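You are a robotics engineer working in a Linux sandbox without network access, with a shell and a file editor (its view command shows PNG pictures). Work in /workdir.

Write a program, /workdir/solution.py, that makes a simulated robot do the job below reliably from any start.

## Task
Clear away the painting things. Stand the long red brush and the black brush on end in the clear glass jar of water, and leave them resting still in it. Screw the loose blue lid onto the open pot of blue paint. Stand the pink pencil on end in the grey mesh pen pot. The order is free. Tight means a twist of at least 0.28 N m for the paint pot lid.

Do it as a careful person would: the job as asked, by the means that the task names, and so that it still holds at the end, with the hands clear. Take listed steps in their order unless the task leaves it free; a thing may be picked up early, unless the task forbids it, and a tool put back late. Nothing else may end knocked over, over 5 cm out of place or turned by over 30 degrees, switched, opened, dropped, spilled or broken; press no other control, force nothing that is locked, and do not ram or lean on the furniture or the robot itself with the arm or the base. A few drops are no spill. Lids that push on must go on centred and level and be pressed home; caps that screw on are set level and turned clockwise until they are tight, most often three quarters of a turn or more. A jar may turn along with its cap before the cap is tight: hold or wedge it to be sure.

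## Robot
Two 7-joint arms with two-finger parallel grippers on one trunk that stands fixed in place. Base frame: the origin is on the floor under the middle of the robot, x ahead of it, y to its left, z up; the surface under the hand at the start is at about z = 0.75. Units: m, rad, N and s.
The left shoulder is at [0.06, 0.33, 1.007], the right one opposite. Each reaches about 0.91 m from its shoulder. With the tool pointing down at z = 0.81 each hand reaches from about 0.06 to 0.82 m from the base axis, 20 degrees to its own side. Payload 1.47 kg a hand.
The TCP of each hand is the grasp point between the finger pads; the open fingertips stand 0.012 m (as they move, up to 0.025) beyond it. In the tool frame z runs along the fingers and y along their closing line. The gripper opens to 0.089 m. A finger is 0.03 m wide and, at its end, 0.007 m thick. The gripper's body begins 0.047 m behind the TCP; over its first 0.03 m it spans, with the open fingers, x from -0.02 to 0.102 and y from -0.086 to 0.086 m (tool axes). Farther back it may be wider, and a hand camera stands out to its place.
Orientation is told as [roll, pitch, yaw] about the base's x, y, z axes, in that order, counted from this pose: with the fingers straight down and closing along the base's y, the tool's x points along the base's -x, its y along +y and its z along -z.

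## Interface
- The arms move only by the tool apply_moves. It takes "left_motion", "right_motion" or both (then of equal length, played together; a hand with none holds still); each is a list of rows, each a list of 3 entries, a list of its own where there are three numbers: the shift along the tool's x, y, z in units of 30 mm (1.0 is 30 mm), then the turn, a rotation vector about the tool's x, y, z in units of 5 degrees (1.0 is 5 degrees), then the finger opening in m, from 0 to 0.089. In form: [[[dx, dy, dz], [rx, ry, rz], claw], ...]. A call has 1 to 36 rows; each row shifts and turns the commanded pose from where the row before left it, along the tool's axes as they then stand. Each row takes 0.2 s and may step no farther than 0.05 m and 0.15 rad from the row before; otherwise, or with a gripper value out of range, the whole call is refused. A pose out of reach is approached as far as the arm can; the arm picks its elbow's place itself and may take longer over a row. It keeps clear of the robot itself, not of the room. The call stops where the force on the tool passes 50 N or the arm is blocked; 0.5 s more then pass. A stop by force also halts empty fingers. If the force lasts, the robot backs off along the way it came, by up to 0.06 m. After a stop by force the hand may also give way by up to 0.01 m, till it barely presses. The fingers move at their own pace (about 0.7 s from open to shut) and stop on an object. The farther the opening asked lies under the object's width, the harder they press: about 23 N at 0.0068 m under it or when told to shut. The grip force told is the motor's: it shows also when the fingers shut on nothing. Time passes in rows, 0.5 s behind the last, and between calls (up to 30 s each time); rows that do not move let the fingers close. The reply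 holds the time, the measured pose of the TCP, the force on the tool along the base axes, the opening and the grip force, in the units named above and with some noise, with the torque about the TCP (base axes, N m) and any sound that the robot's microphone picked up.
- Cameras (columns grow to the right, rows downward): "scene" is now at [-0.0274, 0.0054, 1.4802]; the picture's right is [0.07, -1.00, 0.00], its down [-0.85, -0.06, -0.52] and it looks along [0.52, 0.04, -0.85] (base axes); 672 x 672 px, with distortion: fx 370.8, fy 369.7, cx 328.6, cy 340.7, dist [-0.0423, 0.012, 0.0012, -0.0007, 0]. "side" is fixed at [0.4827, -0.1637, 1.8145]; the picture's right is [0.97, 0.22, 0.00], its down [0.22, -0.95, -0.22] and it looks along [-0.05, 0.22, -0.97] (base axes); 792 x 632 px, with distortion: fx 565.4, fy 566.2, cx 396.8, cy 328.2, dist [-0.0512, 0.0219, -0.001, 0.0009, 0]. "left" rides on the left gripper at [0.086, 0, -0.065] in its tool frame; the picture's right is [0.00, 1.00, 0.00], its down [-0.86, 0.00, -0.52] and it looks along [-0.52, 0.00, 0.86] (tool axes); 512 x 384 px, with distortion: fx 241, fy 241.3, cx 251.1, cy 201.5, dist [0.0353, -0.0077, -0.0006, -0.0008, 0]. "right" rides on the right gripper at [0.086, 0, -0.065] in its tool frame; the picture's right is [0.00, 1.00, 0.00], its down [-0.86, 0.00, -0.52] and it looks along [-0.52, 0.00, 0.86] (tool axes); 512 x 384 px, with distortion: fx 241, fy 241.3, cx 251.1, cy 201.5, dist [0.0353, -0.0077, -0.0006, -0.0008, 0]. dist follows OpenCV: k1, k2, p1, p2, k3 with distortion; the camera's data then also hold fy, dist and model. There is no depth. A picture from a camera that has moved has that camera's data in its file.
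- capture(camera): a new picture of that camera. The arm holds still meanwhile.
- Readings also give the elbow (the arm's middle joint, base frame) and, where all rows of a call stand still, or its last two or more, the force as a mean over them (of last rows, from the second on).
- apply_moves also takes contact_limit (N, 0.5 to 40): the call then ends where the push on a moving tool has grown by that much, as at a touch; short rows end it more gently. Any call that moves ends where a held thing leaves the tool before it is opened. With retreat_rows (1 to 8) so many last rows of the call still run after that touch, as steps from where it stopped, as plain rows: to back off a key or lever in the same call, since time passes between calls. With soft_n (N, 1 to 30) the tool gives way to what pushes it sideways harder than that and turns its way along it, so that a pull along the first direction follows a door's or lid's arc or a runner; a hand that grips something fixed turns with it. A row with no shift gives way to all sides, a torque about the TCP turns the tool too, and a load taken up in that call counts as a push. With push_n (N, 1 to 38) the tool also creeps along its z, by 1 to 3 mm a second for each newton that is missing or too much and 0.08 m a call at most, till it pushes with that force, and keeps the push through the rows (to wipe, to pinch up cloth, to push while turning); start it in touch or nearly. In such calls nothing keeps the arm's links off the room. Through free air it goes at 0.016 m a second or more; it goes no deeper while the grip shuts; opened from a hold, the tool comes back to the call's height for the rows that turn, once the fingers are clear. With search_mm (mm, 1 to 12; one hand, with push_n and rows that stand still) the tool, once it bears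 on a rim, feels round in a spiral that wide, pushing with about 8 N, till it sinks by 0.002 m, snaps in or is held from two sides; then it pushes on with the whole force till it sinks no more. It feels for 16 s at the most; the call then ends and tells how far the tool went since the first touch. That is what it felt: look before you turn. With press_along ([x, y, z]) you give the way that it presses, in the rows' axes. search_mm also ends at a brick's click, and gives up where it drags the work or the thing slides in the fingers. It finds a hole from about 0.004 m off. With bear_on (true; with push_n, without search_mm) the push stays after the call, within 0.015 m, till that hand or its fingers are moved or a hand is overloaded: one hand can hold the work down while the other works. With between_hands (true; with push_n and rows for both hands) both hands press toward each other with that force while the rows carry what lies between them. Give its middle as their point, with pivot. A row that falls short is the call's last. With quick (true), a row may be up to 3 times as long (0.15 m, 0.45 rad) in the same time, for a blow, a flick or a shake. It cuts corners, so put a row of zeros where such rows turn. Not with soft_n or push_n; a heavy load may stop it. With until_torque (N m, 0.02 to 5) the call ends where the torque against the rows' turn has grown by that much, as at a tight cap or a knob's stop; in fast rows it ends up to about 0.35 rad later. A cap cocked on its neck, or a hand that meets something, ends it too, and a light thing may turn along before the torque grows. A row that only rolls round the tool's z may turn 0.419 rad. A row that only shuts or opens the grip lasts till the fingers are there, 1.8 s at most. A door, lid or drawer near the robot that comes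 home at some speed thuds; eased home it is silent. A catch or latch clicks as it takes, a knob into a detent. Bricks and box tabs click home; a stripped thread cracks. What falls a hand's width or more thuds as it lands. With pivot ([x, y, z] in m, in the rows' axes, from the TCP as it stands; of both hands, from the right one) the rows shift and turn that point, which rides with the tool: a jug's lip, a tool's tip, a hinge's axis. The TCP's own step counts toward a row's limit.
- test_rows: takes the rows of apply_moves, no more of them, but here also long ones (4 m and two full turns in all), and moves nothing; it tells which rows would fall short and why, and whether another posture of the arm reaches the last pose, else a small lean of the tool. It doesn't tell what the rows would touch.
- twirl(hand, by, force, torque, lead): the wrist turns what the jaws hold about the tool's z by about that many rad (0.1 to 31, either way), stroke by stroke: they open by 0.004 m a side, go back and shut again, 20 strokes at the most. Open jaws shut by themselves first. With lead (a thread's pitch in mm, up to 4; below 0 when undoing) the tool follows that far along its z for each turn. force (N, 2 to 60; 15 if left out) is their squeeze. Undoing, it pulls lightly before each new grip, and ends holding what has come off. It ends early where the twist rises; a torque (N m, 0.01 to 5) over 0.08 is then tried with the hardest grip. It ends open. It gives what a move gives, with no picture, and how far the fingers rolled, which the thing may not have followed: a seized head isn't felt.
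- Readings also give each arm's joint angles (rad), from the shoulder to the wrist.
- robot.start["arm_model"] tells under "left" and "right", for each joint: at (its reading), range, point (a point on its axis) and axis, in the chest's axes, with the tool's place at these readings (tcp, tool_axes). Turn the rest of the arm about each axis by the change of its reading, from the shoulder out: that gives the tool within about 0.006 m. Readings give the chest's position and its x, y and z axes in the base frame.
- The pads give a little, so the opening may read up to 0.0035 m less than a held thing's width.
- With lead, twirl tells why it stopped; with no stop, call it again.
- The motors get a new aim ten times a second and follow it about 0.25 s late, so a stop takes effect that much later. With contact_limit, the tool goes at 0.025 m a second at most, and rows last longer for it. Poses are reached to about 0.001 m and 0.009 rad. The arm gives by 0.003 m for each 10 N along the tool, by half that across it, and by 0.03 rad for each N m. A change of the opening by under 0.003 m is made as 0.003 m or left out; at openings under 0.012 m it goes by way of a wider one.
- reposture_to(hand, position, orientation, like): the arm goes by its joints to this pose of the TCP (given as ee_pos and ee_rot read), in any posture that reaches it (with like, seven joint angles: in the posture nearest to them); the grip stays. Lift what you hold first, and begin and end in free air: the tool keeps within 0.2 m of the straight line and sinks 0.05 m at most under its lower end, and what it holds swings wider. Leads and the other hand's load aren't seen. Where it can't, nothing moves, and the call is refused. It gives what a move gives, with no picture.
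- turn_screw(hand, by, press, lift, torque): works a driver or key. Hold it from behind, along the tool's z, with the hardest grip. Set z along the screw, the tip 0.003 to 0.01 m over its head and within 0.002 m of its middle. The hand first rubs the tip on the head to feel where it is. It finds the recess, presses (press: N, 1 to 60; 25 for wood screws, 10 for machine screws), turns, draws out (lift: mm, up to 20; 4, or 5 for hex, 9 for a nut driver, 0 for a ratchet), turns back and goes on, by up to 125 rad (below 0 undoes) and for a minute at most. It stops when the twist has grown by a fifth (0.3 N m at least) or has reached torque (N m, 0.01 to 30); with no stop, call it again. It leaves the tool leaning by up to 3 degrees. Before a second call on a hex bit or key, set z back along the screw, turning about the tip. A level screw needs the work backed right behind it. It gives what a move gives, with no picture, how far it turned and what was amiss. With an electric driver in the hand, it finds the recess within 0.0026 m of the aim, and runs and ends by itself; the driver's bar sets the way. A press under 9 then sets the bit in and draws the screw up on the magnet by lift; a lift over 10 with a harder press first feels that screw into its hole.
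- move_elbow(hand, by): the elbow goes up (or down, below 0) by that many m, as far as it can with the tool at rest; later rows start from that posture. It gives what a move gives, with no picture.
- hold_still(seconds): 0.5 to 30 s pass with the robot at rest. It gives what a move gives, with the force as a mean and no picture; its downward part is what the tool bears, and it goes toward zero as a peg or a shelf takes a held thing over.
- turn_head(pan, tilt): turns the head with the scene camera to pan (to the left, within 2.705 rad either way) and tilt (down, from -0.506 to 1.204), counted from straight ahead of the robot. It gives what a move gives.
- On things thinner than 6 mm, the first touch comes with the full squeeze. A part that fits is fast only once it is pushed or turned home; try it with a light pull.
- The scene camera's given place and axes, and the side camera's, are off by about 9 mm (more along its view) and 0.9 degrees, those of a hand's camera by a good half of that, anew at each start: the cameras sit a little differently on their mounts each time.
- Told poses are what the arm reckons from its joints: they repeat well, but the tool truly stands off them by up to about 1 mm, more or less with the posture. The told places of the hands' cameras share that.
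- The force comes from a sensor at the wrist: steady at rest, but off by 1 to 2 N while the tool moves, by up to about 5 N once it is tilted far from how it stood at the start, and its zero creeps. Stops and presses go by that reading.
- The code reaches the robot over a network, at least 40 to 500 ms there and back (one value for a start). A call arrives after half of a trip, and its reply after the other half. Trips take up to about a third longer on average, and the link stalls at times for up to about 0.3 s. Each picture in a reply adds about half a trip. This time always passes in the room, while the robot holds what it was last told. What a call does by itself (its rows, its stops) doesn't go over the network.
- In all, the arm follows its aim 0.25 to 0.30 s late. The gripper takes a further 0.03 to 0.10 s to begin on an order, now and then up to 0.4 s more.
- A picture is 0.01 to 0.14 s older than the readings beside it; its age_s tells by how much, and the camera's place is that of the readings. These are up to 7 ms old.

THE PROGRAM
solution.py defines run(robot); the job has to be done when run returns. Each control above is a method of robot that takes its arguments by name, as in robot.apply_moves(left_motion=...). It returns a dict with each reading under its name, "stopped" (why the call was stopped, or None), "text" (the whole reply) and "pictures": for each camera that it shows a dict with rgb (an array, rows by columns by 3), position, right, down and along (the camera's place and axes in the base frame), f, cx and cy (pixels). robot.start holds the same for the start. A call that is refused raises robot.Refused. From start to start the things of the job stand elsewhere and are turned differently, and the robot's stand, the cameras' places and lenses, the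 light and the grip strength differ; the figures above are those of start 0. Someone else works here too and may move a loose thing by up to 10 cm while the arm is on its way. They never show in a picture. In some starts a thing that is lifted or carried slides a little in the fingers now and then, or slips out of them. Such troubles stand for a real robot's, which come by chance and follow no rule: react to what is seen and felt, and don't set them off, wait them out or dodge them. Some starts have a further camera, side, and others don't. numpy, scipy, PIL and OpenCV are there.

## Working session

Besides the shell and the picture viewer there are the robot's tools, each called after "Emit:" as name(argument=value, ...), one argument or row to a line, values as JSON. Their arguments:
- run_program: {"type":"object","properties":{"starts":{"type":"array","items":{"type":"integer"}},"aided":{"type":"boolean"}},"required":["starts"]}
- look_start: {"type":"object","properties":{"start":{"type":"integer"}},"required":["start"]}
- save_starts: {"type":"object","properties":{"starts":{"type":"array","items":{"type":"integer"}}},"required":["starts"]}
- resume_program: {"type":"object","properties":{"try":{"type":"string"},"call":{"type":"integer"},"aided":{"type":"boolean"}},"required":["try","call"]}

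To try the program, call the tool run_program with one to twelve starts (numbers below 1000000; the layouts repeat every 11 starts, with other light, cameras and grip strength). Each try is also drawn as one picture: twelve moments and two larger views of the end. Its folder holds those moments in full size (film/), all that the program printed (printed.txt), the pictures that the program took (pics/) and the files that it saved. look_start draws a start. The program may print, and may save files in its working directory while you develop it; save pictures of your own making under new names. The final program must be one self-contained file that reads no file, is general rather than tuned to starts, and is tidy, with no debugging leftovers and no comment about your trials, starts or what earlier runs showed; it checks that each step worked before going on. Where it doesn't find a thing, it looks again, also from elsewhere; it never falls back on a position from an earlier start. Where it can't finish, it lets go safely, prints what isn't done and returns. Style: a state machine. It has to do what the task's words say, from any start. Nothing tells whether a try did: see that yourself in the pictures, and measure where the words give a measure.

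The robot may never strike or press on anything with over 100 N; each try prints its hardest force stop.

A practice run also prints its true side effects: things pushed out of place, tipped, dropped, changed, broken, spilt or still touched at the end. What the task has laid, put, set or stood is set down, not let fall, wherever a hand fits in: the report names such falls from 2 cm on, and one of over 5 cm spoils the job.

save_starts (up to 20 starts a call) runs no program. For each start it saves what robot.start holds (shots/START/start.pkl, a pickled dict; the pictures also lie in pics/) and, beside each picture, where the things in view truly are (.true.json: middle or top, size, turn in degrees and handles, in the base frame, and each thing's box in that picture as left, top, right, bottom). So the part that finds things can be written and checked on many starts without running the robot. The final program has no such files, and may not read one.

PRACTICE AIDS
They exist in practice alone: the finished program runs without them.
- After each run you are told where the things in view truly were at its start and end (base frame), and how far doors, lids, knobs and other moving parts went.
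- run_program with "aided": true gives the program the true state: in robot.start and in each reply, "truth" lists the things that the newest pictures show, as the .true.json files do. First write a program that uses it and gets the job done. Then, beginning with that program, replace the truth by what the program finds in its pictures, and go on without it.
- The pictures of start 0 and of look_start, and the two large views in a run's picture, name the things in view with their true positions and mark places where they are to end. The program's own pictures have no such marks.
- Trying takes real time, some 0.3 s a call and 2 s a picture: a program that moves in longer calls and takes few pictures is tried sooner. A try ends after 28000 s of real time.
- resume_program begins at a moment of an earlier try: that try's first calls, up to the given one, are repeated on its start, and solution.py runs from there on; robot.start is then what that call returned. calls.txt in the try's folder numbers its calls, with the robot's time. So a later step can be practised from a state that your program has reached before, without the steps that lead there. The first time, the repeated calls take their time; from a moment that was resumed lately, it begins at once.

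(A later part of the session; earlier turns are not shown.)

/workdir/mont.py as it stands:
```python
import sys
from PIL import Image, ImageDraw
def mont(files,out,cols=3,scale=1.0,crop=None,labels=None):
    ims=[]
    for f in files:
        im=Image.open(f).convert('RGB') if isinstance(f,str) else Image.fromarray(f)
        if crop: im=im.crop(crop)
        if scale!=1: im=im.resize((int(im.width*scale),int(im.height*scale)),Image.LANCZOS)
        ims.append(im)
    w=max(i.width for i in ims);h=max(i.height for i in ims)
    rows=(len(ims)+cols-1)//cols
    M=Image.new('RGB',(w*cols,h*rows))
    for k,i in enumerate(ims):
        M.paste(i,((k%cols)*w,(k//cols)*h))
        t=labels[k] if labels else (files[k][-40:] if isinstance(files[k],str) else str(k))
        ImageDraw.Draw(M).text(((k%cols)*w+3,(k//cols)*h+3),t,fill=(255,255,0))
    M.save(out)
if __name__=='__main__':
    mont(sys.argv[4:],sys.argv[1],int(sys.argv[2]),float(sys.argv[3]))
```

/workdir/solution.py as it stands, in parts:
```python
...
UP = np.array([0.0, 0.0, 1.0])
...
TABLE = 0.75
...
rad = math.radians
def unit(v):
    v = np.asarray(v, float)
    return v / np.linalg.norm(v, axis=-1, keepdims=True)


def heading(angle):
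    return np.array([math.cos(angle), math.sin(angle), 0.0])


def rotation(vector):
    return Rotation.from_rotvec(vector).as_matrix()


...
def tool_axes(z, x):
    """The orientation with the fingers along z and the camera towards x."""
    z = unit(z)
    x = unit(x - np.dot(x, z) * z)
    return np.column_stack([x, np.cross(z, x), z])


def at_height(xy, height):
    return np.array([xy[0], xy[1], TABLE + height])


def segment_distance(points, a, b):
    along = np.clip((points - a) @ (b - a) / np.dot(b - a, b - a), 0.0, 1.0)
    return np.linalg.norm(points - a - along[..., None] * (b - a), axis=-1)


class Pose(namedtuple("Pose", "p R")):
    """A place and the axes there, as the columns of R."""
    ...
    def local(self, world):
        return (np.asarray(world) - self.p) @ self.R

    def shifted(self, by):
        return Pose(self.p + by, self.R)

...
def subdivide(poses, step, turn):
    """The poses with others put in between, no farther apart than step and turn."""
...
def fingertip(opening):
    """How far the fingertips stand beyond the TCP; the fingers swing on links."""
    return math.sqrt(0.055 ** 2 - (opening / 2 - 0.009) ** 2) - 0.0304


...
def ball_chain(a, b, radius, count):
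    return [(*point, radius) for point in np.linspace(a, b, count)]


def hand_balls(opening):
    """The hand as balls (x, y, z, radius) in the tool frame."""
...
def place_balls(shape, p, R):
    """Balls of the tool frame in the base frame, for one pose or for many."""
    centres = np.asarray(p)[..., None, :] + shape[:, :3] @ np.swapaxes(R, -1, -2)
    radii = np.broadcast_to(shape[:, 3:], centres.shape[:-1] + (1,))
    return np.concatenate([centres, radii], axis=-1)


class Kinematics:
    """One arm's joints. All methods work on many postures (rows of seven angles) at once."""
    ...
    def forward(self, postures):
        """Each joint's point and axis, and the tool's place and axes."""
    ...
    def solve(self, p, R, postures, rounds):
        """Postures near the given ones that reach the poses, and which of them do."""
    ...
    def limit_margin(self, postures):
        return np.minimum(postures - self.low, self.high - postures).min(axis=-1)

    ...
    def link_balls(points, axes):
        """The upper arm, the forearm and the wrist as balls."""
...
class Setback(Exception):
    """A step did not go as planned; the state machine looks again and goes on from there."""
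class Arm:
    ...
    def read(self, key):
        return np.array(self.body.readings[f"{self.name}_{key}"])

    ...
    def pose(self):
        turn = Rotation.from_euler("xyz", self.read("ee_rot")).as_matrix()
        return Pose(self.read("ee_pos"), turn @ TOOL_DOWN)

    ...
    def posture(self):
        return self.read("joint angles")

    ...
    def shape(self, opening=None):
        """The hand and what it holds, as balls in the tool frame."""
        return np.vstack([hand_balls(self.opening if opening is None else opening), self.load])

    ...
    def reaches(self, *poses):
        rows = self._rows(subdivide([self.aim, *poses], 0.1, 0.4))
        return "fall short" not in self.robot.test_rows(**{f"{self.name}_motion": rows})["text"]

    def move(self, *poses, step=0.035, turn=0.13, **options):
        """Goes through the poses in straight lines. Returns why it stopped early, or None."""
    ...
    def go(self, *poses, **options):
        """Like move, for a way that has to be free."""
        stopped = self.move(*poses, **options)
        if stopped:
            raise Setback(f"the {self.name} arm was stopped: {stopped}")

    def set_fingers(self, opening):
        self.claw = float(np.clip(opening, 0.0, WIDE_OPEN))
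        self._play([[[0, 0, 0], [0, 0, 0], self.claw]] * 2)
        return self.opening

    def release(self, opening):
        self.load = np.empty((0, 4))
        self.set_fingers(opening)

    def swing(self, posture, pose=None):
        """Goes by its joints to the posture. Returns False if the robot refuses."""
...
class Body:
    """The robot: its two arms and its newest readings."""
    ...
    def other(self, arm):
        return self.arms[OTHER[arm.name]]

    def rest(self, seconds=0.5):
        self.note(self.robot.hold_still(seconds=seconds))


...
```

Emit:
run_program(
  starts=[0],
  aided=true,
)

```text
start 0: the program ran to its end; ended at 55 s after 39 calls; force stops 0; side effects: none; picture: runs/006_start0/film.png
truly, at the start (base frame, m): art brush middle [0.508, 0.383, 0.755], turned 42.0 degrees; rinsing jar middle [0.44, 0.105, 0.794], turned 127.0 degrees; paste brush middle [0.569, -0.177, 0.754], turned 178.0 degrees; paint pot middle [0.689, 0.089, 0.775], turned 27.0 degrees; coloured pencil middle [0.718, -0.114, 0.753], turned -123.0 degrees; pen pot middle [0.574, -0.26, 0.799], turned -142.0 degrees; paint pot lid middle [0.5, 0.2, 0.756], turned -90.0 degrees
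truly, at the end (base frame, m): art brush middle [0.508, 0.383, 0.755], turned 42.0 degrees; rinsing jar middle [0.44, 0.105, 0.794], turned 127.0 degrees; paste brush middle [0.569, -0.177, 0.754], turned 178.0 degrees; paint pot middle [0.689, 0.089, 0.775], turned 27.0 degrees; coloured pencil middle [0.718, -0.114, 0.753], turned -123.0 degrees; pen pot middle [0.574, -0.26, 0.799], turned -142.0 degrees; paint pot lid middle [0.689, 0.089, 0.8], turned -124.0 degrees; paper slide middle [0.756, 0.163, 0.761], its own corners [[0.7, 0.208, 0.758], [0.685, 0.173, 0.758], [0.794, 0.132, 0.75], [0.805, 0.157, 0.75]], 75% lying open; black binder clip upper wire middle [0.822, 0.093, 0.766], turned to -0.0 degrees (shut 0.0, open 160.0); black binder clip jaw middle [0.816, 0.1, 0.758], turned to -0.0 degrees (shut 0.0, open 38.0); binder clip middle [0.817, 0.098, 0.758], turned -50.0 degrees; black binder clip lower wire middle [0.825, 0.089, 0.751], turned to -0.0 degrees (shut 0.0, open 160.0); paper air bed middle [0.796, 0.002, 0.75], its own corners [[0.78, 0.006, 0.75], [0.786, -0.012, 0.75], [0.816, -0.001, 0.75], [0.81, 0.016, 0.75]], 100% lying open; paper swim ring middle [0.793, -0.002, 0.75], its own corners [[0.782, 0.009, 0.75], [0.782, -0.013, 0.75], [0.804, -0.013, 0.75], [0.804, 0.009, 0.75]], 100% lying open; paper parasol middle [0.862, -0.026, 0.774], turned -75.0 degrees; coloured pencil middle [0.952, 0.144, 0.753], turned 4.0 degrees
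truly, parts that move: black binder clip jaw turns from 0 (shut) to 38 (open) degrees: -0 at the start, -0 to -0 on the way, -0 at the end; black binder clip upper wire turns from 0 (shut) to 160 (open) degrees: -0 at the start, -0 to -0 on the way, -0 at the end; black binder clip lower wire turns from 0 (shut) to 160 (open) degrees: -0 at the start, -0 to -0 on the way, -0 at the end
0.9 [0.6894 0.0988 0.815 ] F [-1.5  0.8  0.5] T [-0.02  0.01  0.  ] 0.0473 21.7 [([0.689, 0.089, 0.775], 27.0, 0), ([0.689, 0.089, 0.801], -95.0, 0)] []
tight 41.7 [0.69   0.0986 0.815 ] F [-3.6  0.4  0.9] T [-0.05  0.03  0.03] 0.0473 23.0 [([0.689, 0.089, 0.775], 27.0, 0), ([0.689, 0.089, 0.801], -97.0, 0)] []
   holder [2.7 0.8 0.1] [-0.06  0.   -0.18]
tight 42.5 [0.6903 0.0984 0.815 ] F [-3.7  0.4  0.5] T [-0.05  0.    0.05] 0.0473 22.3 [([0.689, 0.089, 0.775], 27.0, 0), ([0.689, 0.089, 0.8], -100.0, 0)] []
   holder [ 2.6  0.6 -0.1] [-0.03  0.   -0.17]
tight 43.3 [0.6906 0.0981 0.8151] F [-3.1  0.5  1.2] T [-0.01  0.06  0.02] 0.0473 22.3 [([0.689, 0.089, 0.775], 27.0, 0), ([0.689, 0.088, 0.8], -103.0, 0)] []
   holder [2.1 0.5 0.1] [-0.08  0.   -0.17]
tight 44.1 [0.691  0.0979 0.8151] F [-3.3  0.8  1.1] T [-0.02  0.    0.05] 0.0473 22.5 [([0.689, 0.088, 0.775], 27.0, 0), ([0.689, 0.088, 0.8], -106.0, 0)] []
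   holder [1.6 0.1 0.1] [-0.07 -0.01 -0.18]
tight 44.9 [0.6918 0.0979 0.8148] F [-3.3  0.5  0.7] T [-0.03  0.06  0.03] 0.0473 22.6 [([0.689, 0.088, 0.775], 27.0, 0), ([0.689, 0.088, 0.8], -109.0, 0)] []
   holder [2.  0.1 0. ] [-0.05 -0.02 -0.18]
tight 45.8 [0.6922 0.0978 0.8148] F [-3.2  0.1  1.1] T [0.03 0.05 0.01] 0.0473 22.1 [([0.689, 0.089, 0.775], 27.0, 0), ([0.689, 0.088, 0.8], -112.0, 0)] []
   holder [2.1 0.3 0.2] [-0.09  0.02 -0.14]
tight 46.6 [0.6926 0.0981 0.8148] F [-3.4  0.3  0.6] T [-0.04  0.04  0.04] 0.0473 22.2 [([0.689, 0.089, 0.775], 27.0, 0), ([0.689, 0.089, 0.8], -115.0, 0)] []
   holder [2.1 0.5 0.1] [-0.07 -0.01 -0.16]
tight 47.4 [0.6931 0.0979 0.8148] F [-3.4  0.1  0.9] T [-0.02  0.03  0.03] 0.0473 22.0 [([0.689, 0.089, 0.775], 27.0, 0), ([0.689, 0.089, 0.8], -118.0, 0)] []
   holder [2.  0.6 0. ] [-0.07 -0.01 -0.18]
tight 48.2 [0.6932 0.0977 0.8147] F [-2.4 -0.1 -0.1] T [-0.04  0.14  0.03] 0.0473 22.5 [([0.689, 0.089, 0.775], 27.0, 0), ([0.689, 0.089, 0.8], -121.0, 0)] []
   holder [1.5 0.9 0. ] [-0.06 -0.12 -0.17]
tight 49.1 [0.694  0.0972 0.8148] F [-2.7 -0.6 -0.1] T [-0.04  0.11  0.06] 0.0473 22.7 [([0.689, 0.089, 0.775], 27.0, 0), ([0.689, 0.089, 0.8], -124.0, 0)] []
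   holder [ 1.5  1.3 -0.2] [-0.07 -0.14 -0.18]
open 50.3 [0.6949 0.0972 0.8147] F [-0.4  0.3 -0.2] T [-0.06 -0.05  0.03] 0.0599 0.1 [([0.688, 0.089, 0.775], 27.0, 0), ([0.688, 0.089, 0.8], -124.0, 0)] []
end 54.5 [0.6631 0.0185 0.9265] F [-0.9  0.5 -0.2] T [-0.02 -0.08 -0.12] 0.0697 0.1 [([0.689, 0.089, 0.775], 27.0, 0), ([0.689, 0.089, 0.8], -124.0, 0)] []
```

```bash
cd /workdir; cut -c1-300 runs/006_start0/printed.txt | head -20; python3 - <<'E'
import pickle
from mont import mont
f=lambda k: pickle.load(open(f'runs/006_start0/a{k}.pkl','rb'))['rgb']
import cv2
mont([f(2),f(3),f(5),f(4),cv2.resize(f(6)[130:322,180:436],(512,384)),f(1)],'v/a.png',3,1)
E
```

```text
ik ok 218
True [ 0.2853  0.0444  0.002   2.1924 -0.0002  0.9047  1.8584] [ 0.578  0.047 -0.291  2.192  0.012  0.902  1.85 ] 5.8 []
over 13.3 [0.6888 0.0883 0.8304] F [-0.6  0.7 -0.1] T [-0.1  -0.09  0.  ] 0.0473 22.2 [([0.689, 0.089, 0.775], 27.0, 0), ([0.689, 0.088, 0.815], -90.0, 0)] []
touch 15.5 [0.6892 0.0885 0.8212] F [-0.3  0.3  0.4] T [-0.02 -0.03  0.  ] 0.0473 22.1 [([0.689, 0.089, 0.775], 27.0, 0), ([0.69, 0.088, 0.806], -90.0, 0)] ["stopped in row 7 (left hand): the force on the tool changed by as much as was asked; the commanded pose now lies on the row's line, as far alo
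turn 16.6 [0.6897 0.0865 0.8213] F [-0.1  0.9  0.8] T [-0.08  0.01 -0.01] 0.0473 22.8 [([0.689, 0.089, 0.775], 27.0, 0), ([0.691, 0.086, 0.806], -99.0, 0)] ['stopped in row 3 (left hand): the torque grew by the amount asked; the commanded pose is now the measured one']
open 17.8 [0.6897 0.0861 0.8213] F [-0.2  0.2 -0.1] T [-0.03 -0.03  0.  ] 0.0641 0.1 [([0.689, 0.089, 0.775], 27.0, 0), ([0.689, 0.089, 0.8], -94.0, 0)] []
ik ok 211
True [ 0.1076  0.7382 -0.0276  1.2101  0.4843  1.2334  1.3984] [ 0.113  0.742 -0.033  1.199  0.485  1.241  1.4  ]
ik ok 197
True [ 0.3722  0.53   -0.0151  1.7425  1.6386  0.7582 -2.1288] [ 0.365  0.532 -0.007  1.74   1.632  0.759 -2.126] 2.8999999999999986
None
None
at pot 30.2 [0.6837 0.0749 0.777 ] F [-0.6  0.6  0.2] T [-0.08 -0.04 -0.09] 0.07 0.1 [([0.689, 0.089, 0.775], 27.0, 0), ([0.689, 0.089, 0.8], -94.0, 0)] []
held 31.6 [0.6837 0.0748 0.777 ] F [-0.7  0.7  0.1] T [-0.07 -0.05 -0.08] 0.0504 22.7 [([0.689, 0.089, 0.775], 27.0, 0), ([0.689, 0.089, 0.801], -94.0, 0)] []
clear 0.004608454860597206
clear 0.004608454860597199
None
at lid 38.7 [0.6898 0.0985 0.8146] F [-0.4  0.2  0. ] T [-0.04 -0.05  0.02] 0.0599 0.1 [([0.689, 0.089, 0.775], 27.0, 0), ([0.689, 0.089, 0.801], -94.0, 0)] []
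gripped 40.9 [0.6894 0.0988 0.815 ] F [-1.5  0.8  0.5] T [-0.02  0.01  0.  ] 0.0473 21.7 [([0.689, 0.089, 0.775], 27.0, 0), ([0.689, 0.089, 0.801], -95.0, 0)] []
tight 41.7 [0.69   0.0986 0.815 ] F [-3.6  0.4  0.9] T [-0.05  0.03  0.03] 0.0473 23.0 [([0.689, 0.089, 0.775], 27.0, 0), ([0.689, 0.089, 0.801], -97.0, 0)] []
```

View /workdir/v/a.png

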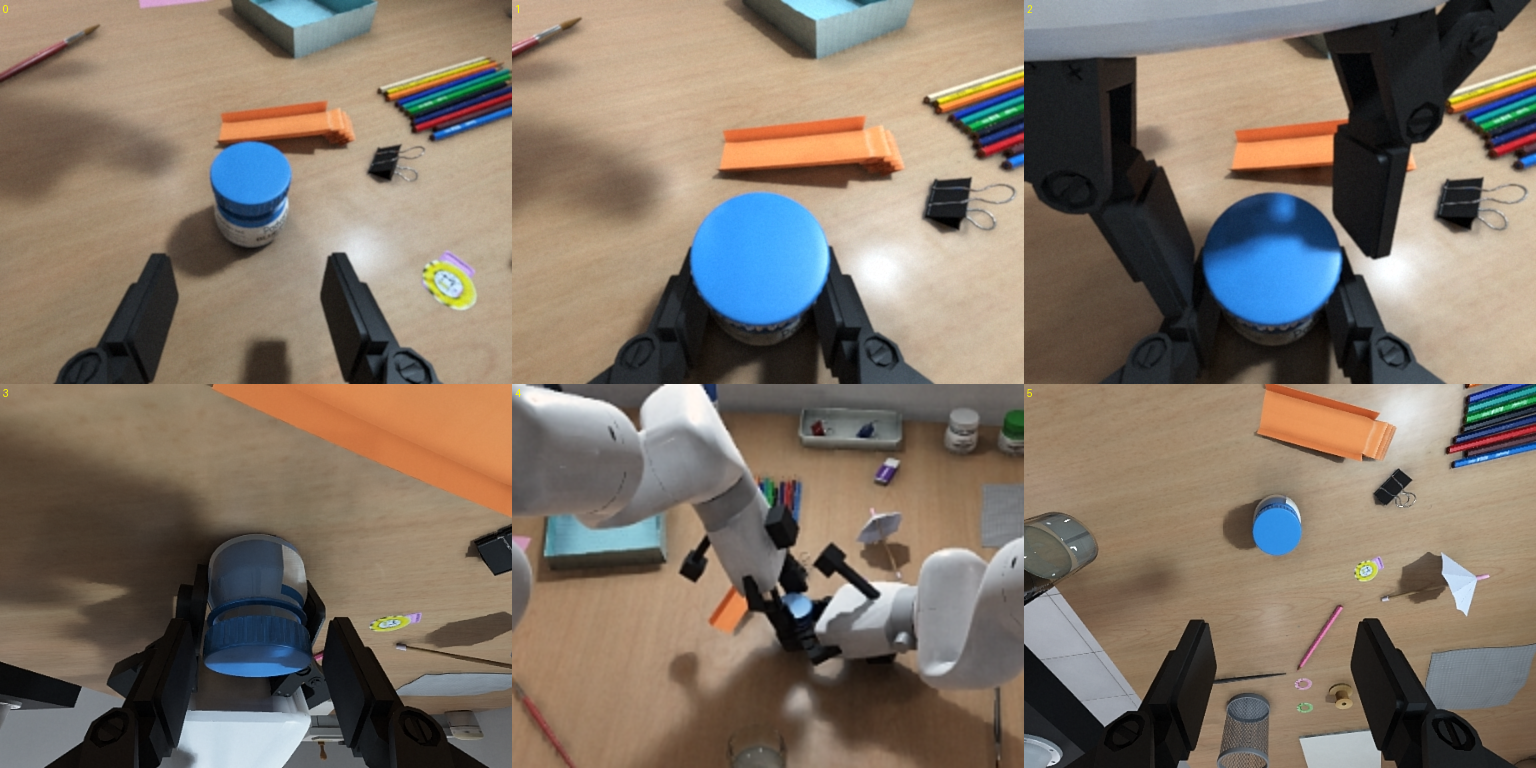

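```bash
cd /workdir
cat > src/30_scene.py <<'E'
# ------------------------------------------------------------------------ what is where

Round = namedtuple("Round", "radius height bore floor")
ROUNDS = {
    "jar": Round(0.033, 0.088, 0.029, 0.007),
    "pen pot": Round(0.040, 0.098, 0.037, 0.004),
    "paint pot": Round(0.026, 0.055, 0.0, 0.0),
    "lid": Round(0.024, 0.012, 0.0, 0.0),
}
Slender = namedtuple("Slender", "length radius grips vessel")
STICKS = {
    "pencil": Slender(0.150, 0.0035, (0.126, 0.120), "pen pot"),
    "black brush": Slender(0.180, 0.0036, (0.116, 0.124, 0.110), "jar"),
    "red brush": Slender(0.225, 0.0046, (0.126, 0.138, 0.116), "jar"),
}
CLUTTER_HEIGHT = 0.035


class Stick(namedtuple("Stick", "foot top")):
    """A brush or pencil by its two ends. The foot of a brush is the tip of its bristles."""

    @property
    def direction(self):
        return unit(self.top - self.foot)

    @property
    def middle(self):
        return (self.foot + self.top) / 2

    def point(self, from_foot):
        return self.foot + np.multiply.outer(from_foot, self.direction)

    def balls(self, radius):
        return np.array(ball_chain(self.foot, self.top, radius, 30))


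def cylinder_distance(points, xy, radius, top):
    outward = np.hypot(points[..., 0] - xy[0], points[..., 1] - xy[1]) - radius
    upward = points[..., 2] - top
    return np.hypot(np.maximum(outward, 0), np.maximum(upward, 0)) + np.minimum(np.maximum(outward, upward), 0)


class Scene:
    """The things of the job as last seen, and everything else that the arms must keep off."""

    def __init__(self):
        self.rounds = {}
        self.sticks = {}
        self.clutter = None

    def clearance(self, balls, ignore=()):
        """The least gap between the balls (last two axes) and whatever is not ignored."""
        points = balls[..., :3]
        gaps = [cylinder_distance(points, (-0.03, 0.0), 0.08, 1.6)]
        if "table" not in ignore:
            gaps.append(points[..., 2] - TABLE)
        if "clutter" not in ignore and self.clutter is not None:
            gaps.append(np.hypot(self.clutter.distance(points),
                                 np.maximum(points[..., 2] - TABLE - CLUTTER_HEIGHT, 0)))
        gaps += [cylinder_distance(points, xy, ROUNDS[name].radius, TABLE + ROUNDS[name].height)
                 for name, xy in self.rounds.items() if name not in ignore]
        gaps += [segment_distance(points, *stick) - STICKS[name].radius
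                 for name, stick in self.sticks.items() if name not in ignore]
        return (np.min(gaps, axis=0) - balls[..., 3]).min(axis=-1)

    def path_clearance(self, shape, poses, ignore=()):
        path = subdivide(poses, 0.015, 0.12)
        balls = place_balls(shape, np.array([a.p for a in path]), np.array([a.R for a in path]))
        return float(self.clearance(balls, ignore).min())


def gap_between(balls, others):
    """The least gap between the balls (last two axes) and one set of others."""
    gaps = np.full(balls.shape[:-1], np.inf)
    for radius in np.unique(others[:, 3]):
        near, _ = cKDTree(others[others[:, 3] == radius, :3]).query(balls[..., :3], distance_upper_bound=0.3)
        gaps = np.minimum(gaps, near - radius)
    return (gaps - balls[..., 3]).min(axis=-1)


# ----------------------------------------------------------------------------- planning

Route = namedtuple("Route", "cost poses detail")
Plan = namedtuple("Plan", "cost arm route postures")
USUAL_POSTURE = np.array([0.4, 0.2, -0.2, 1.9, 0.0, 1.0, 0.0])
POSTURE_SPREAD = np.array([0.7, 0.5, 0.7, 0.4, 1.1, 0.6, 1.8])


def tightness(gap, wanted):
    """The cost of passing nearer to something than wanted."""
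    return 3.0 * max(0.0, 1.0 - gap / wanted) ** 2


class Planner:
    """Chooses among routes (tool poses joined by straight lines) and travels to their start."""

    def __init__(self, body, scene):
        self.body, self.scene = body, scene
        self.random = np.random.default_rng(0)

    def plans(self, arm, routes, most=48, tries=14):
        """The routes that the arm can follow, the best first, each with its postures."""
        routes = sorted(routes, key=lambda route: route.cost)
        for first in range(0, len(routes), most):
            found = self._follow(arm, routes[first:first + most], tries)
            if found:
                return found
        return []

    def _follow(self, arm, routes, tries):
        kinematics = arm.kinematics
        count = len(routes) * tries
        postures = USUAL_POSTURE + self.random.normal(size=(count, 7)) * POSTURE_SPREAD
        postures[::tries] = arm.posture
        postures = np.clip(postures, kinematics.low + 0.1, kinematics.high - 0.1)
        alive, strain, passed = np.ones(count, bool), np.zeros(count), []
        for k in range(len(routes[0].poses)):
            p = np.repeat([route.poses[k].p for route in routes], tries, axis=0)
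            R = np.repeat([route.poses[k].R for route in routes], tries, axis=0)
            before = postures
            postures, reached = kinematics.solve(p, R, postures, 8 if k else 25)
            points, axes, _, _ = kinematics.forward(postures)
            room = self.scene.clearance(kinematics.link_balls(points, axes))
            margin = kinematics.limit_margin(postures)
            alive &= reached & (margin > 0.12) & (room > 0.012) & (postures[:, 3] > 0.6)
            alive &= (postures[:, 3] < 2.85) & (points[:, 3, 2] > TABLE + 0.25)
            if k:
                alive &= np.abs(postures - before).max(axis=1) < 1.2
            strain = np.maximum(strain, 2.0 * np.maximum(0, 0.5 - margin) + 15 * np.maximum(0, 0.06 - room)
                                + 3.0 * (1.32 - points[:, 3, 2]) + 0.12 * np.abs(postures[:, 2])
                                + 1.5 * np.maximum(0, 0.12 - arm.side * points[:, 3, 1])
                                + 0.8 * np.maximum(0, np.abs(postures[:, 3] - 1.8) - 0.6))
            passed.append(postures)
        passed = np.stack(passed, axis=1)
        cost = strain + 0.03 * np.abs(passed[:, 0] - arm.posture).sum(axis=1)
        cost = np.where(alive, cost, np.inf).reshape(len(routes), tries)
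        found = [Plan(route.cost + cost[i].min(), arm, route, passed[i * tries + cost[i].argmin()])
                 for i, route in enumerate(routes) if np.isfinite(cost[i].min())]
        return sorted(found, key=lambda plan: plan.cost)

    def arm_balls(self, arm, postures, opening=None):
        points, axes, p, R = arm.kinematics.forward(postures)
        return np.concatenate([Kinematics.link_balls(points, axes), place_balls(arm.shape(opening), p, R)], axis=1)

    def room(self, arm, postures):
        """How far the whole arm keeps from the scene, the other arm and its own base."""
        balls = self.arm_balls(arm, postures)
        room = np.minimum(self.scene.clearance(balls), gap_between(balls, self.body.other(arm).balls()))
        far_end = balls[:, 7:]
        for each in self.body.arms.values():
            base = cylinder_distance(far_end, each.kinematics.shoulder, 0.075, each.kinematics.shoulder[2] + 0.07)
            room = np.minimum(room, (base - far_end[..., 3]).min(axis=1))
        reach = (np.hypot(balls[..., 0] - 0.2, 0.8 * balls[..., 1]) + balls[..., 3]).max(axis=1)
        return np.minimum(room, 0.8 - reach)

    def _leg_is_free(self, arm, a, b):
        postures = np.linspace(a, b, 3 + int(np.abs(b - a).max() / 0.05))
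        room = self.room(arm, postures)
        steps = np.arange(len(room))
        wanted = np.minimum(0.04, np.minimum(room[0] + 0.004 * steps, room[-1] + 0.004 * steps[::-1]) - 0.006)
        return bool(np.all(room >= wanted))

    def _raised(self, arm, posture, by):
        _, _, p, R = arm.kinematics.forward(posture[None])
        raised, reached = arm.kinematics.solve(p + by * UP, R, posture[None], 12)
        return [raised[0]] if reached[0] else []

    def _ways(self, arm, goal):
        start = arm.posture
        yield [goal]
        for by in (0.07, 0.15):
            out, into = self._raised(arm, start, by), self._raised(arm, goal, by)
            yield from (out + [goal], into + [goal], out + into + [goal])
        kinematics = arm.kinematics
        for spread in np.linspace(0.15, 0.7, 40):
            via = (start + goal) / 2 + self.random.normal(size=7) * spread
            via[1] -= 0.3
            via = np.clip(via, kinematics.low + 0.15, kinematics.high - 0.15)
            if self.room(arm, via[None])[0] > 0.05:
                yield from ([via, goal], out + [via] + into + [goal])

    def travel(self, plan):
        """Takes the arm to the start of the plan's route. Returns False if no way is free."""
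        arm, goal = plan.arm, plan.postures[0]
        if self.room(arm, goal[None])[0] < 0.008:
            return False
        for way in self._ways(arm, goal):
            if all(self._leg_is_free(arm, a, b) for a, b in zip([arm.posture] + way, way)):
                return all(arm.swing(via) for via in way[:-1]) and arm.swing(goal, plan.route.poses[0])
        return False

    def begin(self, plans, what):
        """Travels to the start of the best plan that the robot agrees to, and returns that plan."""
        for plan in plans[:6]:
            if self.travel(plan) and (len(plan.route.poses) < 2 or plan.arm.reaches(*plan.route.poses[1:])):
                return plan
        raise Setback(f"found no way to {what}")

    def park(self, arm):
        """Puts the arm out of the way, high at its own side."""
        place = np.array([0.34, 0.50 * arm.side, TABLE + 0.33])
        if np.linalg.norm(arm.pose.p - place) > 0.01:
            routes = [Route(0.0, [Pose(place, tool_axes(-UP, heading(rad(a))))], None) for a in range(0, 360, 45)]
            self.begin(self.plans(arm, routes), f"park the {arm.name} arm")


E
cat > exp/common.py <<'E'
import pickle, time
np.set_printoptions(precision=4, suppress=True, linewidth=160)
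NAMES={'art brush':'red brush','paste brush':'black brush','coloured pencil':'pencil','rinsing jar':'jar','pen pot':'pen pot','paint pot':'paint pot','paint pot lid':'lid'}
def extra(rep):
    return [l[:110] for l in rep['text'].split('\n') if not (l.startswith(('left_','right_','chest','time','head pan')) or 'joints allow' in l)]
def truths(rep):
    return {NAMES[t['name']]:t for t in rep.get('truth',[]) if t['name'] in NAMES and not (t['name']=='coloured pencil' and t['centre'][0]>0.85)}
def true_scene(scene,rep):
    for n,t in truths(rep).items():
        if n in ROUNDS: scene.rounds[n]=np.array(t['centre'][:2])
        elif t['centre'][2]<0.76:
            d=heading(rad(t['yaw']))*STICKS[n].length/2; c=at_height(t['centre'],STICKS[n].radius); scene.sticks[n]=Stick(c+d,c-d)
E
cat > exp/e5.py <<'E'
def run(robot):
    body=Body(robot); scene=Scene(); pl=Planner(body,scene); true_scene(scene,robot.start)
    log=open('log.txt','w')
    def show(a,tag,n):
        r=body.readings; t=truths(r).get(n)
        print(tag,r['time'],a.pose.p,'F',a.read('contact_force'),a.opening,a.read('grasp_force'),t and {k:v for k,v in t.items() if k not in('name','size')},t and a.pose.local(t['centre']),extra(r),file=log,flush=True)
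    def snap(c,n): pickle.dump(robot.capture(camera=c)['pictures'][c],open(n+'.pkl','wb'))
    for name,hand in (('pencil','right'),('black brush','right'),('red brush','left')):
        arm=body.arms[hand]; kind=STICKS[name]; pl.park(body.other(arm))
        snap('side','s'); true_scene(scene,robot.capture(camera='side'))
        st=scene.sticks[name]; routes=[]
        for k,g in enumerate(kind.grips+(0.06,0.05)):
          for s in ([st,Stick(st.top,st.foot)] if name=='pencil' else [st]):
            R=tool_axes(-UP,s.direction); P=Pose(at_height(s.point(g),fingertip(0.018)+0.0006),R)
            c=scene.path_clearance(hand_balls(0.02),[P.shifted(UP*0.15),P],('table',name))
            if c>0.002: routes.append(Route(0.2*k+tightness(c,0.02),[P.shifted(UP*0.15),P],(g,s,c)))
        t0=time.time(); plan=pl.begin(pl.plans(arm,routes),'pick'); g,s,c=plan.route.detail; print(name,'pick',g,c,plan.postures[0],time.time()-t0,file=log)
        P=plan.route.poses[1]; arm.set_fingers(0.02); snap(hand,name[0]+'0'); arm.go(P.shifted(UP*0.008)); print(arm.move(P.shifted(-UP*0.002),step=0.001,contact_limit=2),file=log); show(arm,'down',name)
        arm.go(Pose(arm.pose.p+UP*0.0006,P.R)); arm.set_fingers(0); show(arm,'grip',name); snap(hand,name[0]+'1')
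        held=Stick(arm.pose.local(s.foot),arm.pose.local(s.top)); del scene.sticks[name]
        arm.go(plan.route.poses[0]); arm.load=held.balls(kind.radius); show(arm,'up',name)
        if g<0.1: arm.go(P); arm.release(0.02); arm.go(plan.route.poses[0]); continue
        v=ROUNDS[kind.vessel]; xy=scene.rounds[kind.vessel]; routes=[]
        for az in range(0,360,15):
          for side in (0,-0.009,0.009):
            for roll in (0,-25,25):
                u=heading(rad(az)); w=np.cross(UP,u)
                foot=at_height(xy,v.floor)-u*0.013+w*side; mouth=at_height(xy,v.height)+u*(math.sqrt((v.bore-kind.radius-0.004)**2-side**2))+w*side
                d=unit(mouth-foot); R=rotation(d*rad(roll))@tool_axes(np.cross(d,np.cross(u,d)),d)
                P=Pose(foot-R@held.foot,R); out=P.shifted(d*0.12); back=P.shifted(-R[:,2]*0.05)
                c=scene.path_clearance(hand_balls(0.02),[out,P,back,back.shifted(UP*0.1)])
                c2=scene.path_clearance(arm.load,[out,P],('table',kind.vessel))
                if c>0.004 and c2>0.002: routes.append(Route(abs(roll)/80+abs(side)*30+tightness(c,0.03)+tightness(c2,0.008),[out,P,back,back.shifted(UP*0.1)],(az,side,roll,c,c2,Stick(foot,foot+d*kind.length))))
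        t0=time.time(); plans=pl.plans(arm,routes,most=300,tries=8); plan=pl.begin(plans,'place'); print('place',len(routes),len(plans),plan.cost,plan.route.detail[:5],plan.postures[0],time.time()-t0,file=log)
        out,P,back,up=plan.route.poses; d=plan.route.detail[5].direction
        snap('side',name[0]+'2'); snap(hand,name[0]+'3'); body.rest(); show(arm,'out',name)
        arm.go(P.shifted(d*0.015),step=0.02); print(arm.move(P.shifted(-d*0.012),step=0.002,contact_limit=2),file=log); show(arm,'in',name); print('   depth',(arm.pose.p-P.p),file=log)
        arm.release(0.02); show(arm,'open',name); arm.go(back,up); snap('side',name[0]+'4'); scene.sticks[name]=plan.route.detail[5]
        for i in range(3): body.rest(2); show(arm,'rest',name)
        pl.park(arm)
    body.rest(20); snap('side','end'); body.rest(); print(truths(body.readings),file=log)
E
cat > build.sh <<'E'
#!/bin/bash
if [ -n "$1" ]; then cat src/[1-8]*.py exp/common.py exp/$1.py > solution.py; else cat src/*.py > solution.py; fi
python3 -m py_compile solution.py && wc -l solution.py
E
./build.sh e5
```

```text
574 solution.py
```

Emit:
run_program(
  starts=[1],
  aided=true,
)

```text
start 1: the program crashed; ended at 109 s after 66 calls; force stops 0; side effects: brush is still touched; picture: runs/007_start1/film.png
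truly, at the start (base frame, m): art brush middle [0.589, 0.292, 0.755], turned -98.0 degrees; rinsing jar middle [0.496, -0.029, 0.794], turned -99.0 degrees; paste brush middle [0.503, -0.431, 0.754], turned -5.0 degrees; paint pot middle [0.642, 0.085, 0.775], turned 152.0 degrees; coloured pencil middle [0.697, -0.035, 0.753], turned -33.0 degrees; pen pot middle [0.566, -0.221, 0.799], turned -149.0 degrees; paint pot lid middle [0.5, 0.15, 0.756], turned -90.0 degrees; paper swim ring middle [0.685, -0.265, 0.75], its own corners [[0.674, -0.254, 0.75], [0.674, -0.276, 0.75], [0.696, -0.276, 0.75], [0.696, -0.254, 0.75]], 100% lying open; paper swim ring middle [0.68, -0.335, 0.75], its own corners [[0.669, -0.324, 0.75], [0.669, -0.346, 0.75], [0.691, -0.346, 0.75], [0.691, -0.324, 0.75]], 100% lying open
truly, at the end (base frame, m): art brush middle [0.588, 0.292, 0.904], turned -98.0 degrees; rinsing jar middle [0.496, -0.029, 0.794], turned -99.0 degrees; paste brush middle [0.513, -0.034, 0.831], turned 165.0 degrees; paint pot middle [0.642, 0.085, 0.775], turned 152.0 degrees; coloured pencil middle [0.57, -0.214, 0.815], turned -120.0 degrees; pen pot middle [0.566, -0.221, 0.799], turned -149.0 degrees; paint pot lid middle [0.5, 0.15, 0.756], turned -90.0 degrees; paper slide middle [0.756, 0.113, 0.761], its own corners [[0.7, 0.158, 0.758], [0.685, 0.123, 0.758], [0.794, 0.082, 0.75], [0.805, 0.107, 0.75]], 75% lying open; paper pool middle [0.868, 0.335, 0.767], turned -80.0 degrees; craft paper sheet middle [0.762, 0.535, 0.75], its own corners [[0.661, 0.614, 0.75], [0.653, 0.467, 0.75], [0.863, 0.456, 0.75], [0.871, 0.603, 0.75]], 100% lying open; black binder clip jaw middle [0.816, 0.05, 0.758], turned to -0.0 degrees (shut 0.0, open 38.0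); black binder clip upper wire middle [0.822, 0.043, 0.766], turned to -0.0 degrees (shut 0.0, open 160.0); binder clip middle [0.817, 0.048, 0.758], turned -50.0 degrees; black binder clip lower wire middle [0.825, 0.039, 0.751], turned to -0.0 degrees (shut 0.0, open 160.0); coloured pencil middle [0.962, 0.144, 0.753], turned 3.0 degrees; coloured pencil middle [0.963, 0.136, 0.753], turned 3.0 degrees
truly, parts that move: black binder clip upper wire turns from 0 (shut) to 160 (open) degrees: -0 at the start, -0 to -0 on the way, -0 at the end; black binder clip jaw turns from 0 (shut) to 38 (open) degrees: -0 at the start, -0 to -0 on the way, -0 at the end; black binder clip lower wire turns from 0 (shut) to 160 (open) degrees: -0 at the start, -0 to -0 on the way, -0 at the end; hot glue rod slides from 0 (shut) to 45 (open) mm: 0 at the start, 0 to 0 on the way, 0 at the end
Traceback (most recent call last):
  File "solution.py", line 567, in run
    t0=time.time(); plans=pl.plans(arm,routes,most=300,tries=8); plan=pl.begin(plans,'place'); print('place',len(routes),len(plans),plan.cost,plan.route.detail[:5],plan.postures[0],time.time()-t0,file=log)
                                                                      ~~~~~~~~^^^^^^^^^^^^^^^
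  File "solution.py", line 512, in begin
    raise Setback(f"found no way to {what}")
<run_path>.Setback: found no way to place
```

```bash
cd /workdir; sed "s/'centre': //; s/'foot_top_z'/z/" runs/007_start1/log.txt | cut -c1-250; python3 - <<'E'
import pickle,cv2,numpy as np
from mont import mont
f=lambda k: pickle.load(open(f'runs/007_start1/{k}.pkl','rb'))['rgb']
mont([f('p1'),f('b1'),f('r1'),f('b3'),f('b2')[100:484,100:612],f('b4')[100:484,100:612]],'v/a.png',3,1)
E
```

```text
pencil pick 0.126 0.030361415312933362 [ 0.5131  0.8139 -0.0288  0.9744  0.0214  1.3536 -2.0769] 2.340557813644409
stopped in row 11 (right hand): the force on the tool changed by as much as was asked; the commanded pose now lies on the row's line, as far along as the tool got
down 13.2 [ 0.6541 -0.0075  0.7754] F [-0.3  0.4  1. ] 0.02 0.0 {[0.697, -0.035, 0.753], 'yaw': -33.0, 'tilt': 0, z: [0.75, 0.756]} [-0.0509  0.0003  0.0226] ['stopped in row 11 (right hand): the force on the tool changed by as much as was asked; the
grip 15.9 [ 0.654  -0.0075  0.7757] F [-0.1  0.1  0.3] 0.0073 24.1 {[0.697, -0.035, 0.753], 'yaw': -33.0, 'tilt': 0, z: [0.75, 0.756]} [-0.0511  0.0002  0.0226] []
up 18.2 [ 0.6546 -0.0072  0.9246] F [-0.2  0.3  0.7] 0.0073 23.9 {[0.698, -0.034, 0.902], 'yaw': -33.0, 'tilt': 0, z: [0.899, 0.905]} [-0.0511  0.0011  0.0224] []
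place 192 128 2.130756454561353 (60, 0, 0, 0.006351298482642213, 0.14830956359045236) [ 0.0009  0.0736  0.0539  2.2167  1.5918  0.8659 -2.1708] 5.504023313522339
out 24.3 [ 0.5998 -0.162   0.9872] F [ 0.5 -1.7 -3.6] 0.0073 24.4 {[0.599, -0.162, 0.93], 'yaw': -120.0, 'tilt': 66, z: [0.861, 1.0]} [-0.0523 -0.0006  0.0233] []
stopped in row 10 (right hand): the force on the tool changed by as much as was asked; the commanded pose now lies on the row's line, as far along as the tool got
in 29.1 [ 0.5755 -0.2043  0.879 ] F [ 0.4 -1.3 -3.4] 0.0073 23.5 {[0.574, -0.205, 0.822], 'yaw': -120.0, 'tilt': 65, z: [0.753, 0.892]} [-0.0525 -0.0008  0.0223] ['stopped in row 10 (right hand): the force on the tool changed by as much as was asked;
   depth [0.0002 0.0002 0.0011]
open 30.5 [ 0.5754 -0.2041  0.8791] F [ 0.6 -1.2 -3.7] 0.02 0.1 {[0.57, -0.214, 0.815], 'yaw': -120.0, 'tilt': 54, z: [0.752, 0.877]} [-0.063   0.0004  0.0162] []
rest 35.7 [ 0.552  -0.2436  0.9991] F [ 0.6 -1.5 -3.8] 0.02 0.1 {[0.57, -0.214, 0.815], 'yaw': -120.0, 'tilt': 54, z: [0.752, 0.877]} [-0.1536 -0.0001  0.1073] []
rest 38.5 [ 0.552  -0.2436  0.9991] F [ 0.4 -1.5 -3.8] 0.02 0.1 {[0.57, -0.214, 0.815], 'yaw': -120.0, 'tilt': 54, z: [0.752, 0.877]} [-0.1536 -0.0001  0.1073] []
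rest 41.2 [ 0.552  -0.2436  0.9991] F [ 0.4 -1.4 -4. ] 0.02 0.0 {[0.57, -0.214, 0.815], 'yaw': -120.0, 'tilt': 54, z: [0.752, 0.877]} [-0.1536 -0.0001  0.1073] []
black brush pick 0.116 0.1264596526092773 [-1.6313 -0.3831  1.3096  2.2459  0.4316  1.0423  2.6596] 5.128067970275879
stopped in row 10 (right hand): the force on the tool changed by as much as was asked; the commanded pose now lies on the row's line, as far along as the tool got
down 57.6 [ 0.4771 -0.4284  0.7754] F [-0.2  0.7  0.9] 0.02 0.1 {[0.503, -0.431, 0.754], 'yaw': -5.0, 'tilt': 0, z: [0.75, 0.758]} [-0.0261 -0.0004  0.0213] ['stopped in row 10 (right hand): the force on the tool changed by as much as was asked; the 
grip 60.0 [ 0.4771 -0.4284  0.7755] F [-0.2  0.5  1.1] 0.006 22.5 {[0.503, -0.43, 0.754], 'yaw': -5.0, 'tilt': 0, z: [0.75, 0.758]} [-0.026   0.0006  0.0214] []
up 62.4 [ 0.4768 -0.4288  0.925 ] F [-0.2  0.3  0.6] 0.006 22.3 {[0.503, -0.431, 0.903], 'yaw': -5.0, 'tilt': 0, z: [0.899, 0.907]} [-0.0263  0.      0.0219] []
place 209 131 1.5707337313723844 (345, 0, 0, 0.011055908005526752, 0.13667909834099568) [ 0.5689  0.1193  0.236   2.1876 -1.6008  0.9549  2.2013] 8.605234861373901
out 70.9 [ 0.5533 -0.0446  0.983 ] F [-0.7  0.3  1.1] 0.006 23.0 {[0.562, -0.046, 0.95], 'yaw': 166.0, 'tilt': 67, z: [0.866, 1.034]} [-0.0269 -0.0009  0.0211] []
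stopped in row 12 (right hand): the force on the tool changed by as much as was asked; the commanded pose now lies on the row's line, as far along as the tool got
in 76.1 [ 0.506  -0.0324  0.8688] F [-0.5  0.6  0.6] 0.006 23.5 {[0.514, -0.034, 0.836], 'yaw': 166.0, 'tilt': 66, z: [0.752, 0.92]} [-0.0269 -0.0005  0.0204] ['stopped in row 12 (right hand): the force on the tool changed by as much as was asked; th
   depth [-0.0019  0.0002 -0.0035]
open 77.5 [ 0.5063 -0.0325  0.8691] F [-0.6  0.7  0.7] 0.02 0.1 {[0.513, -0.034, 0.831], 'yaw': 165.0, 'tilt': 60, z: [0.751, 0.911]} [-0.0323 -0.0002  0.0213] []
rest 82.5 [ 0.4638 -0.0204  0.9925] F [-0.4  0.6  1. ] 0.02 0.1 {[0.513, -0.034, 0.831], 'yaw': 165.0, 'tilt': 60, z: [0.751, 0.911]} [-0.1291  0.0004  0.1096] []
rest 85.2 [ 0.4638 -0.0204  0.9925] F [-0.3  0.7  1.1] 0.02 0.0 {[0.513, -0.034, 0.831], 'yaw': 165.0, 'tilt': 60, z: [0.751, 0.911]} [-0.1291  0.0004  0.1096] []
rest 88.0 [ 0.4638 -0.0204  0.9925] F [-0.4  0.7  1. ] 0.02 0.0 {[0.513, -0.034, 0.831], 'yaw': 165.0, 'tilt': 60, z: [0.751, 0.911]} [-0.1291  0.0004  0.1096] []
red brush pick 0.126 0.13496248918291393 [-0.1295  0.2451  0.1919  1.862  -0.0536  1.0395  1.5153] 4.0655906200408936
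stopped in row 11 (left hand): the force on the tool changed by as much as was asked; the commanded pose now lies on the row's line, as far along as the tool got
down 103.9 [0.5912 0.3052 0.7749] F [-0.4  0.3 -0.1] 0.02 0.1 {[0.589, 0.292, 0.755], 'yaw': -98.0, 'tilt': 0, z: [0.75, 0.76]} [-0.0134 -0.0003  0.0199] ['stopped in row 11 (left hand): the force on the tool changed by as much as was asked; the comm
grip 106.3 [0.5911 0.3052 0.7761] F [-0.4  0.  -0.4] 0.0081 24.3 {[0.589, 0.292, 0.755], 'yaw': -98.0, 'tilt': 0, z: [0.75, 0.76]} [-0.0134 -0.0002  0.0211] []
up 108.6 [0.5896 0.3054 0.9251] F [-0.3 -0.1 -0.6] 0.0081 24.2 {[0.588, 0.292, 0.904], 'yaw': -98.0, 'tilt': 0, z: [0.899, 0.909]} [-0.0135  0.0003  0.0211] []
```

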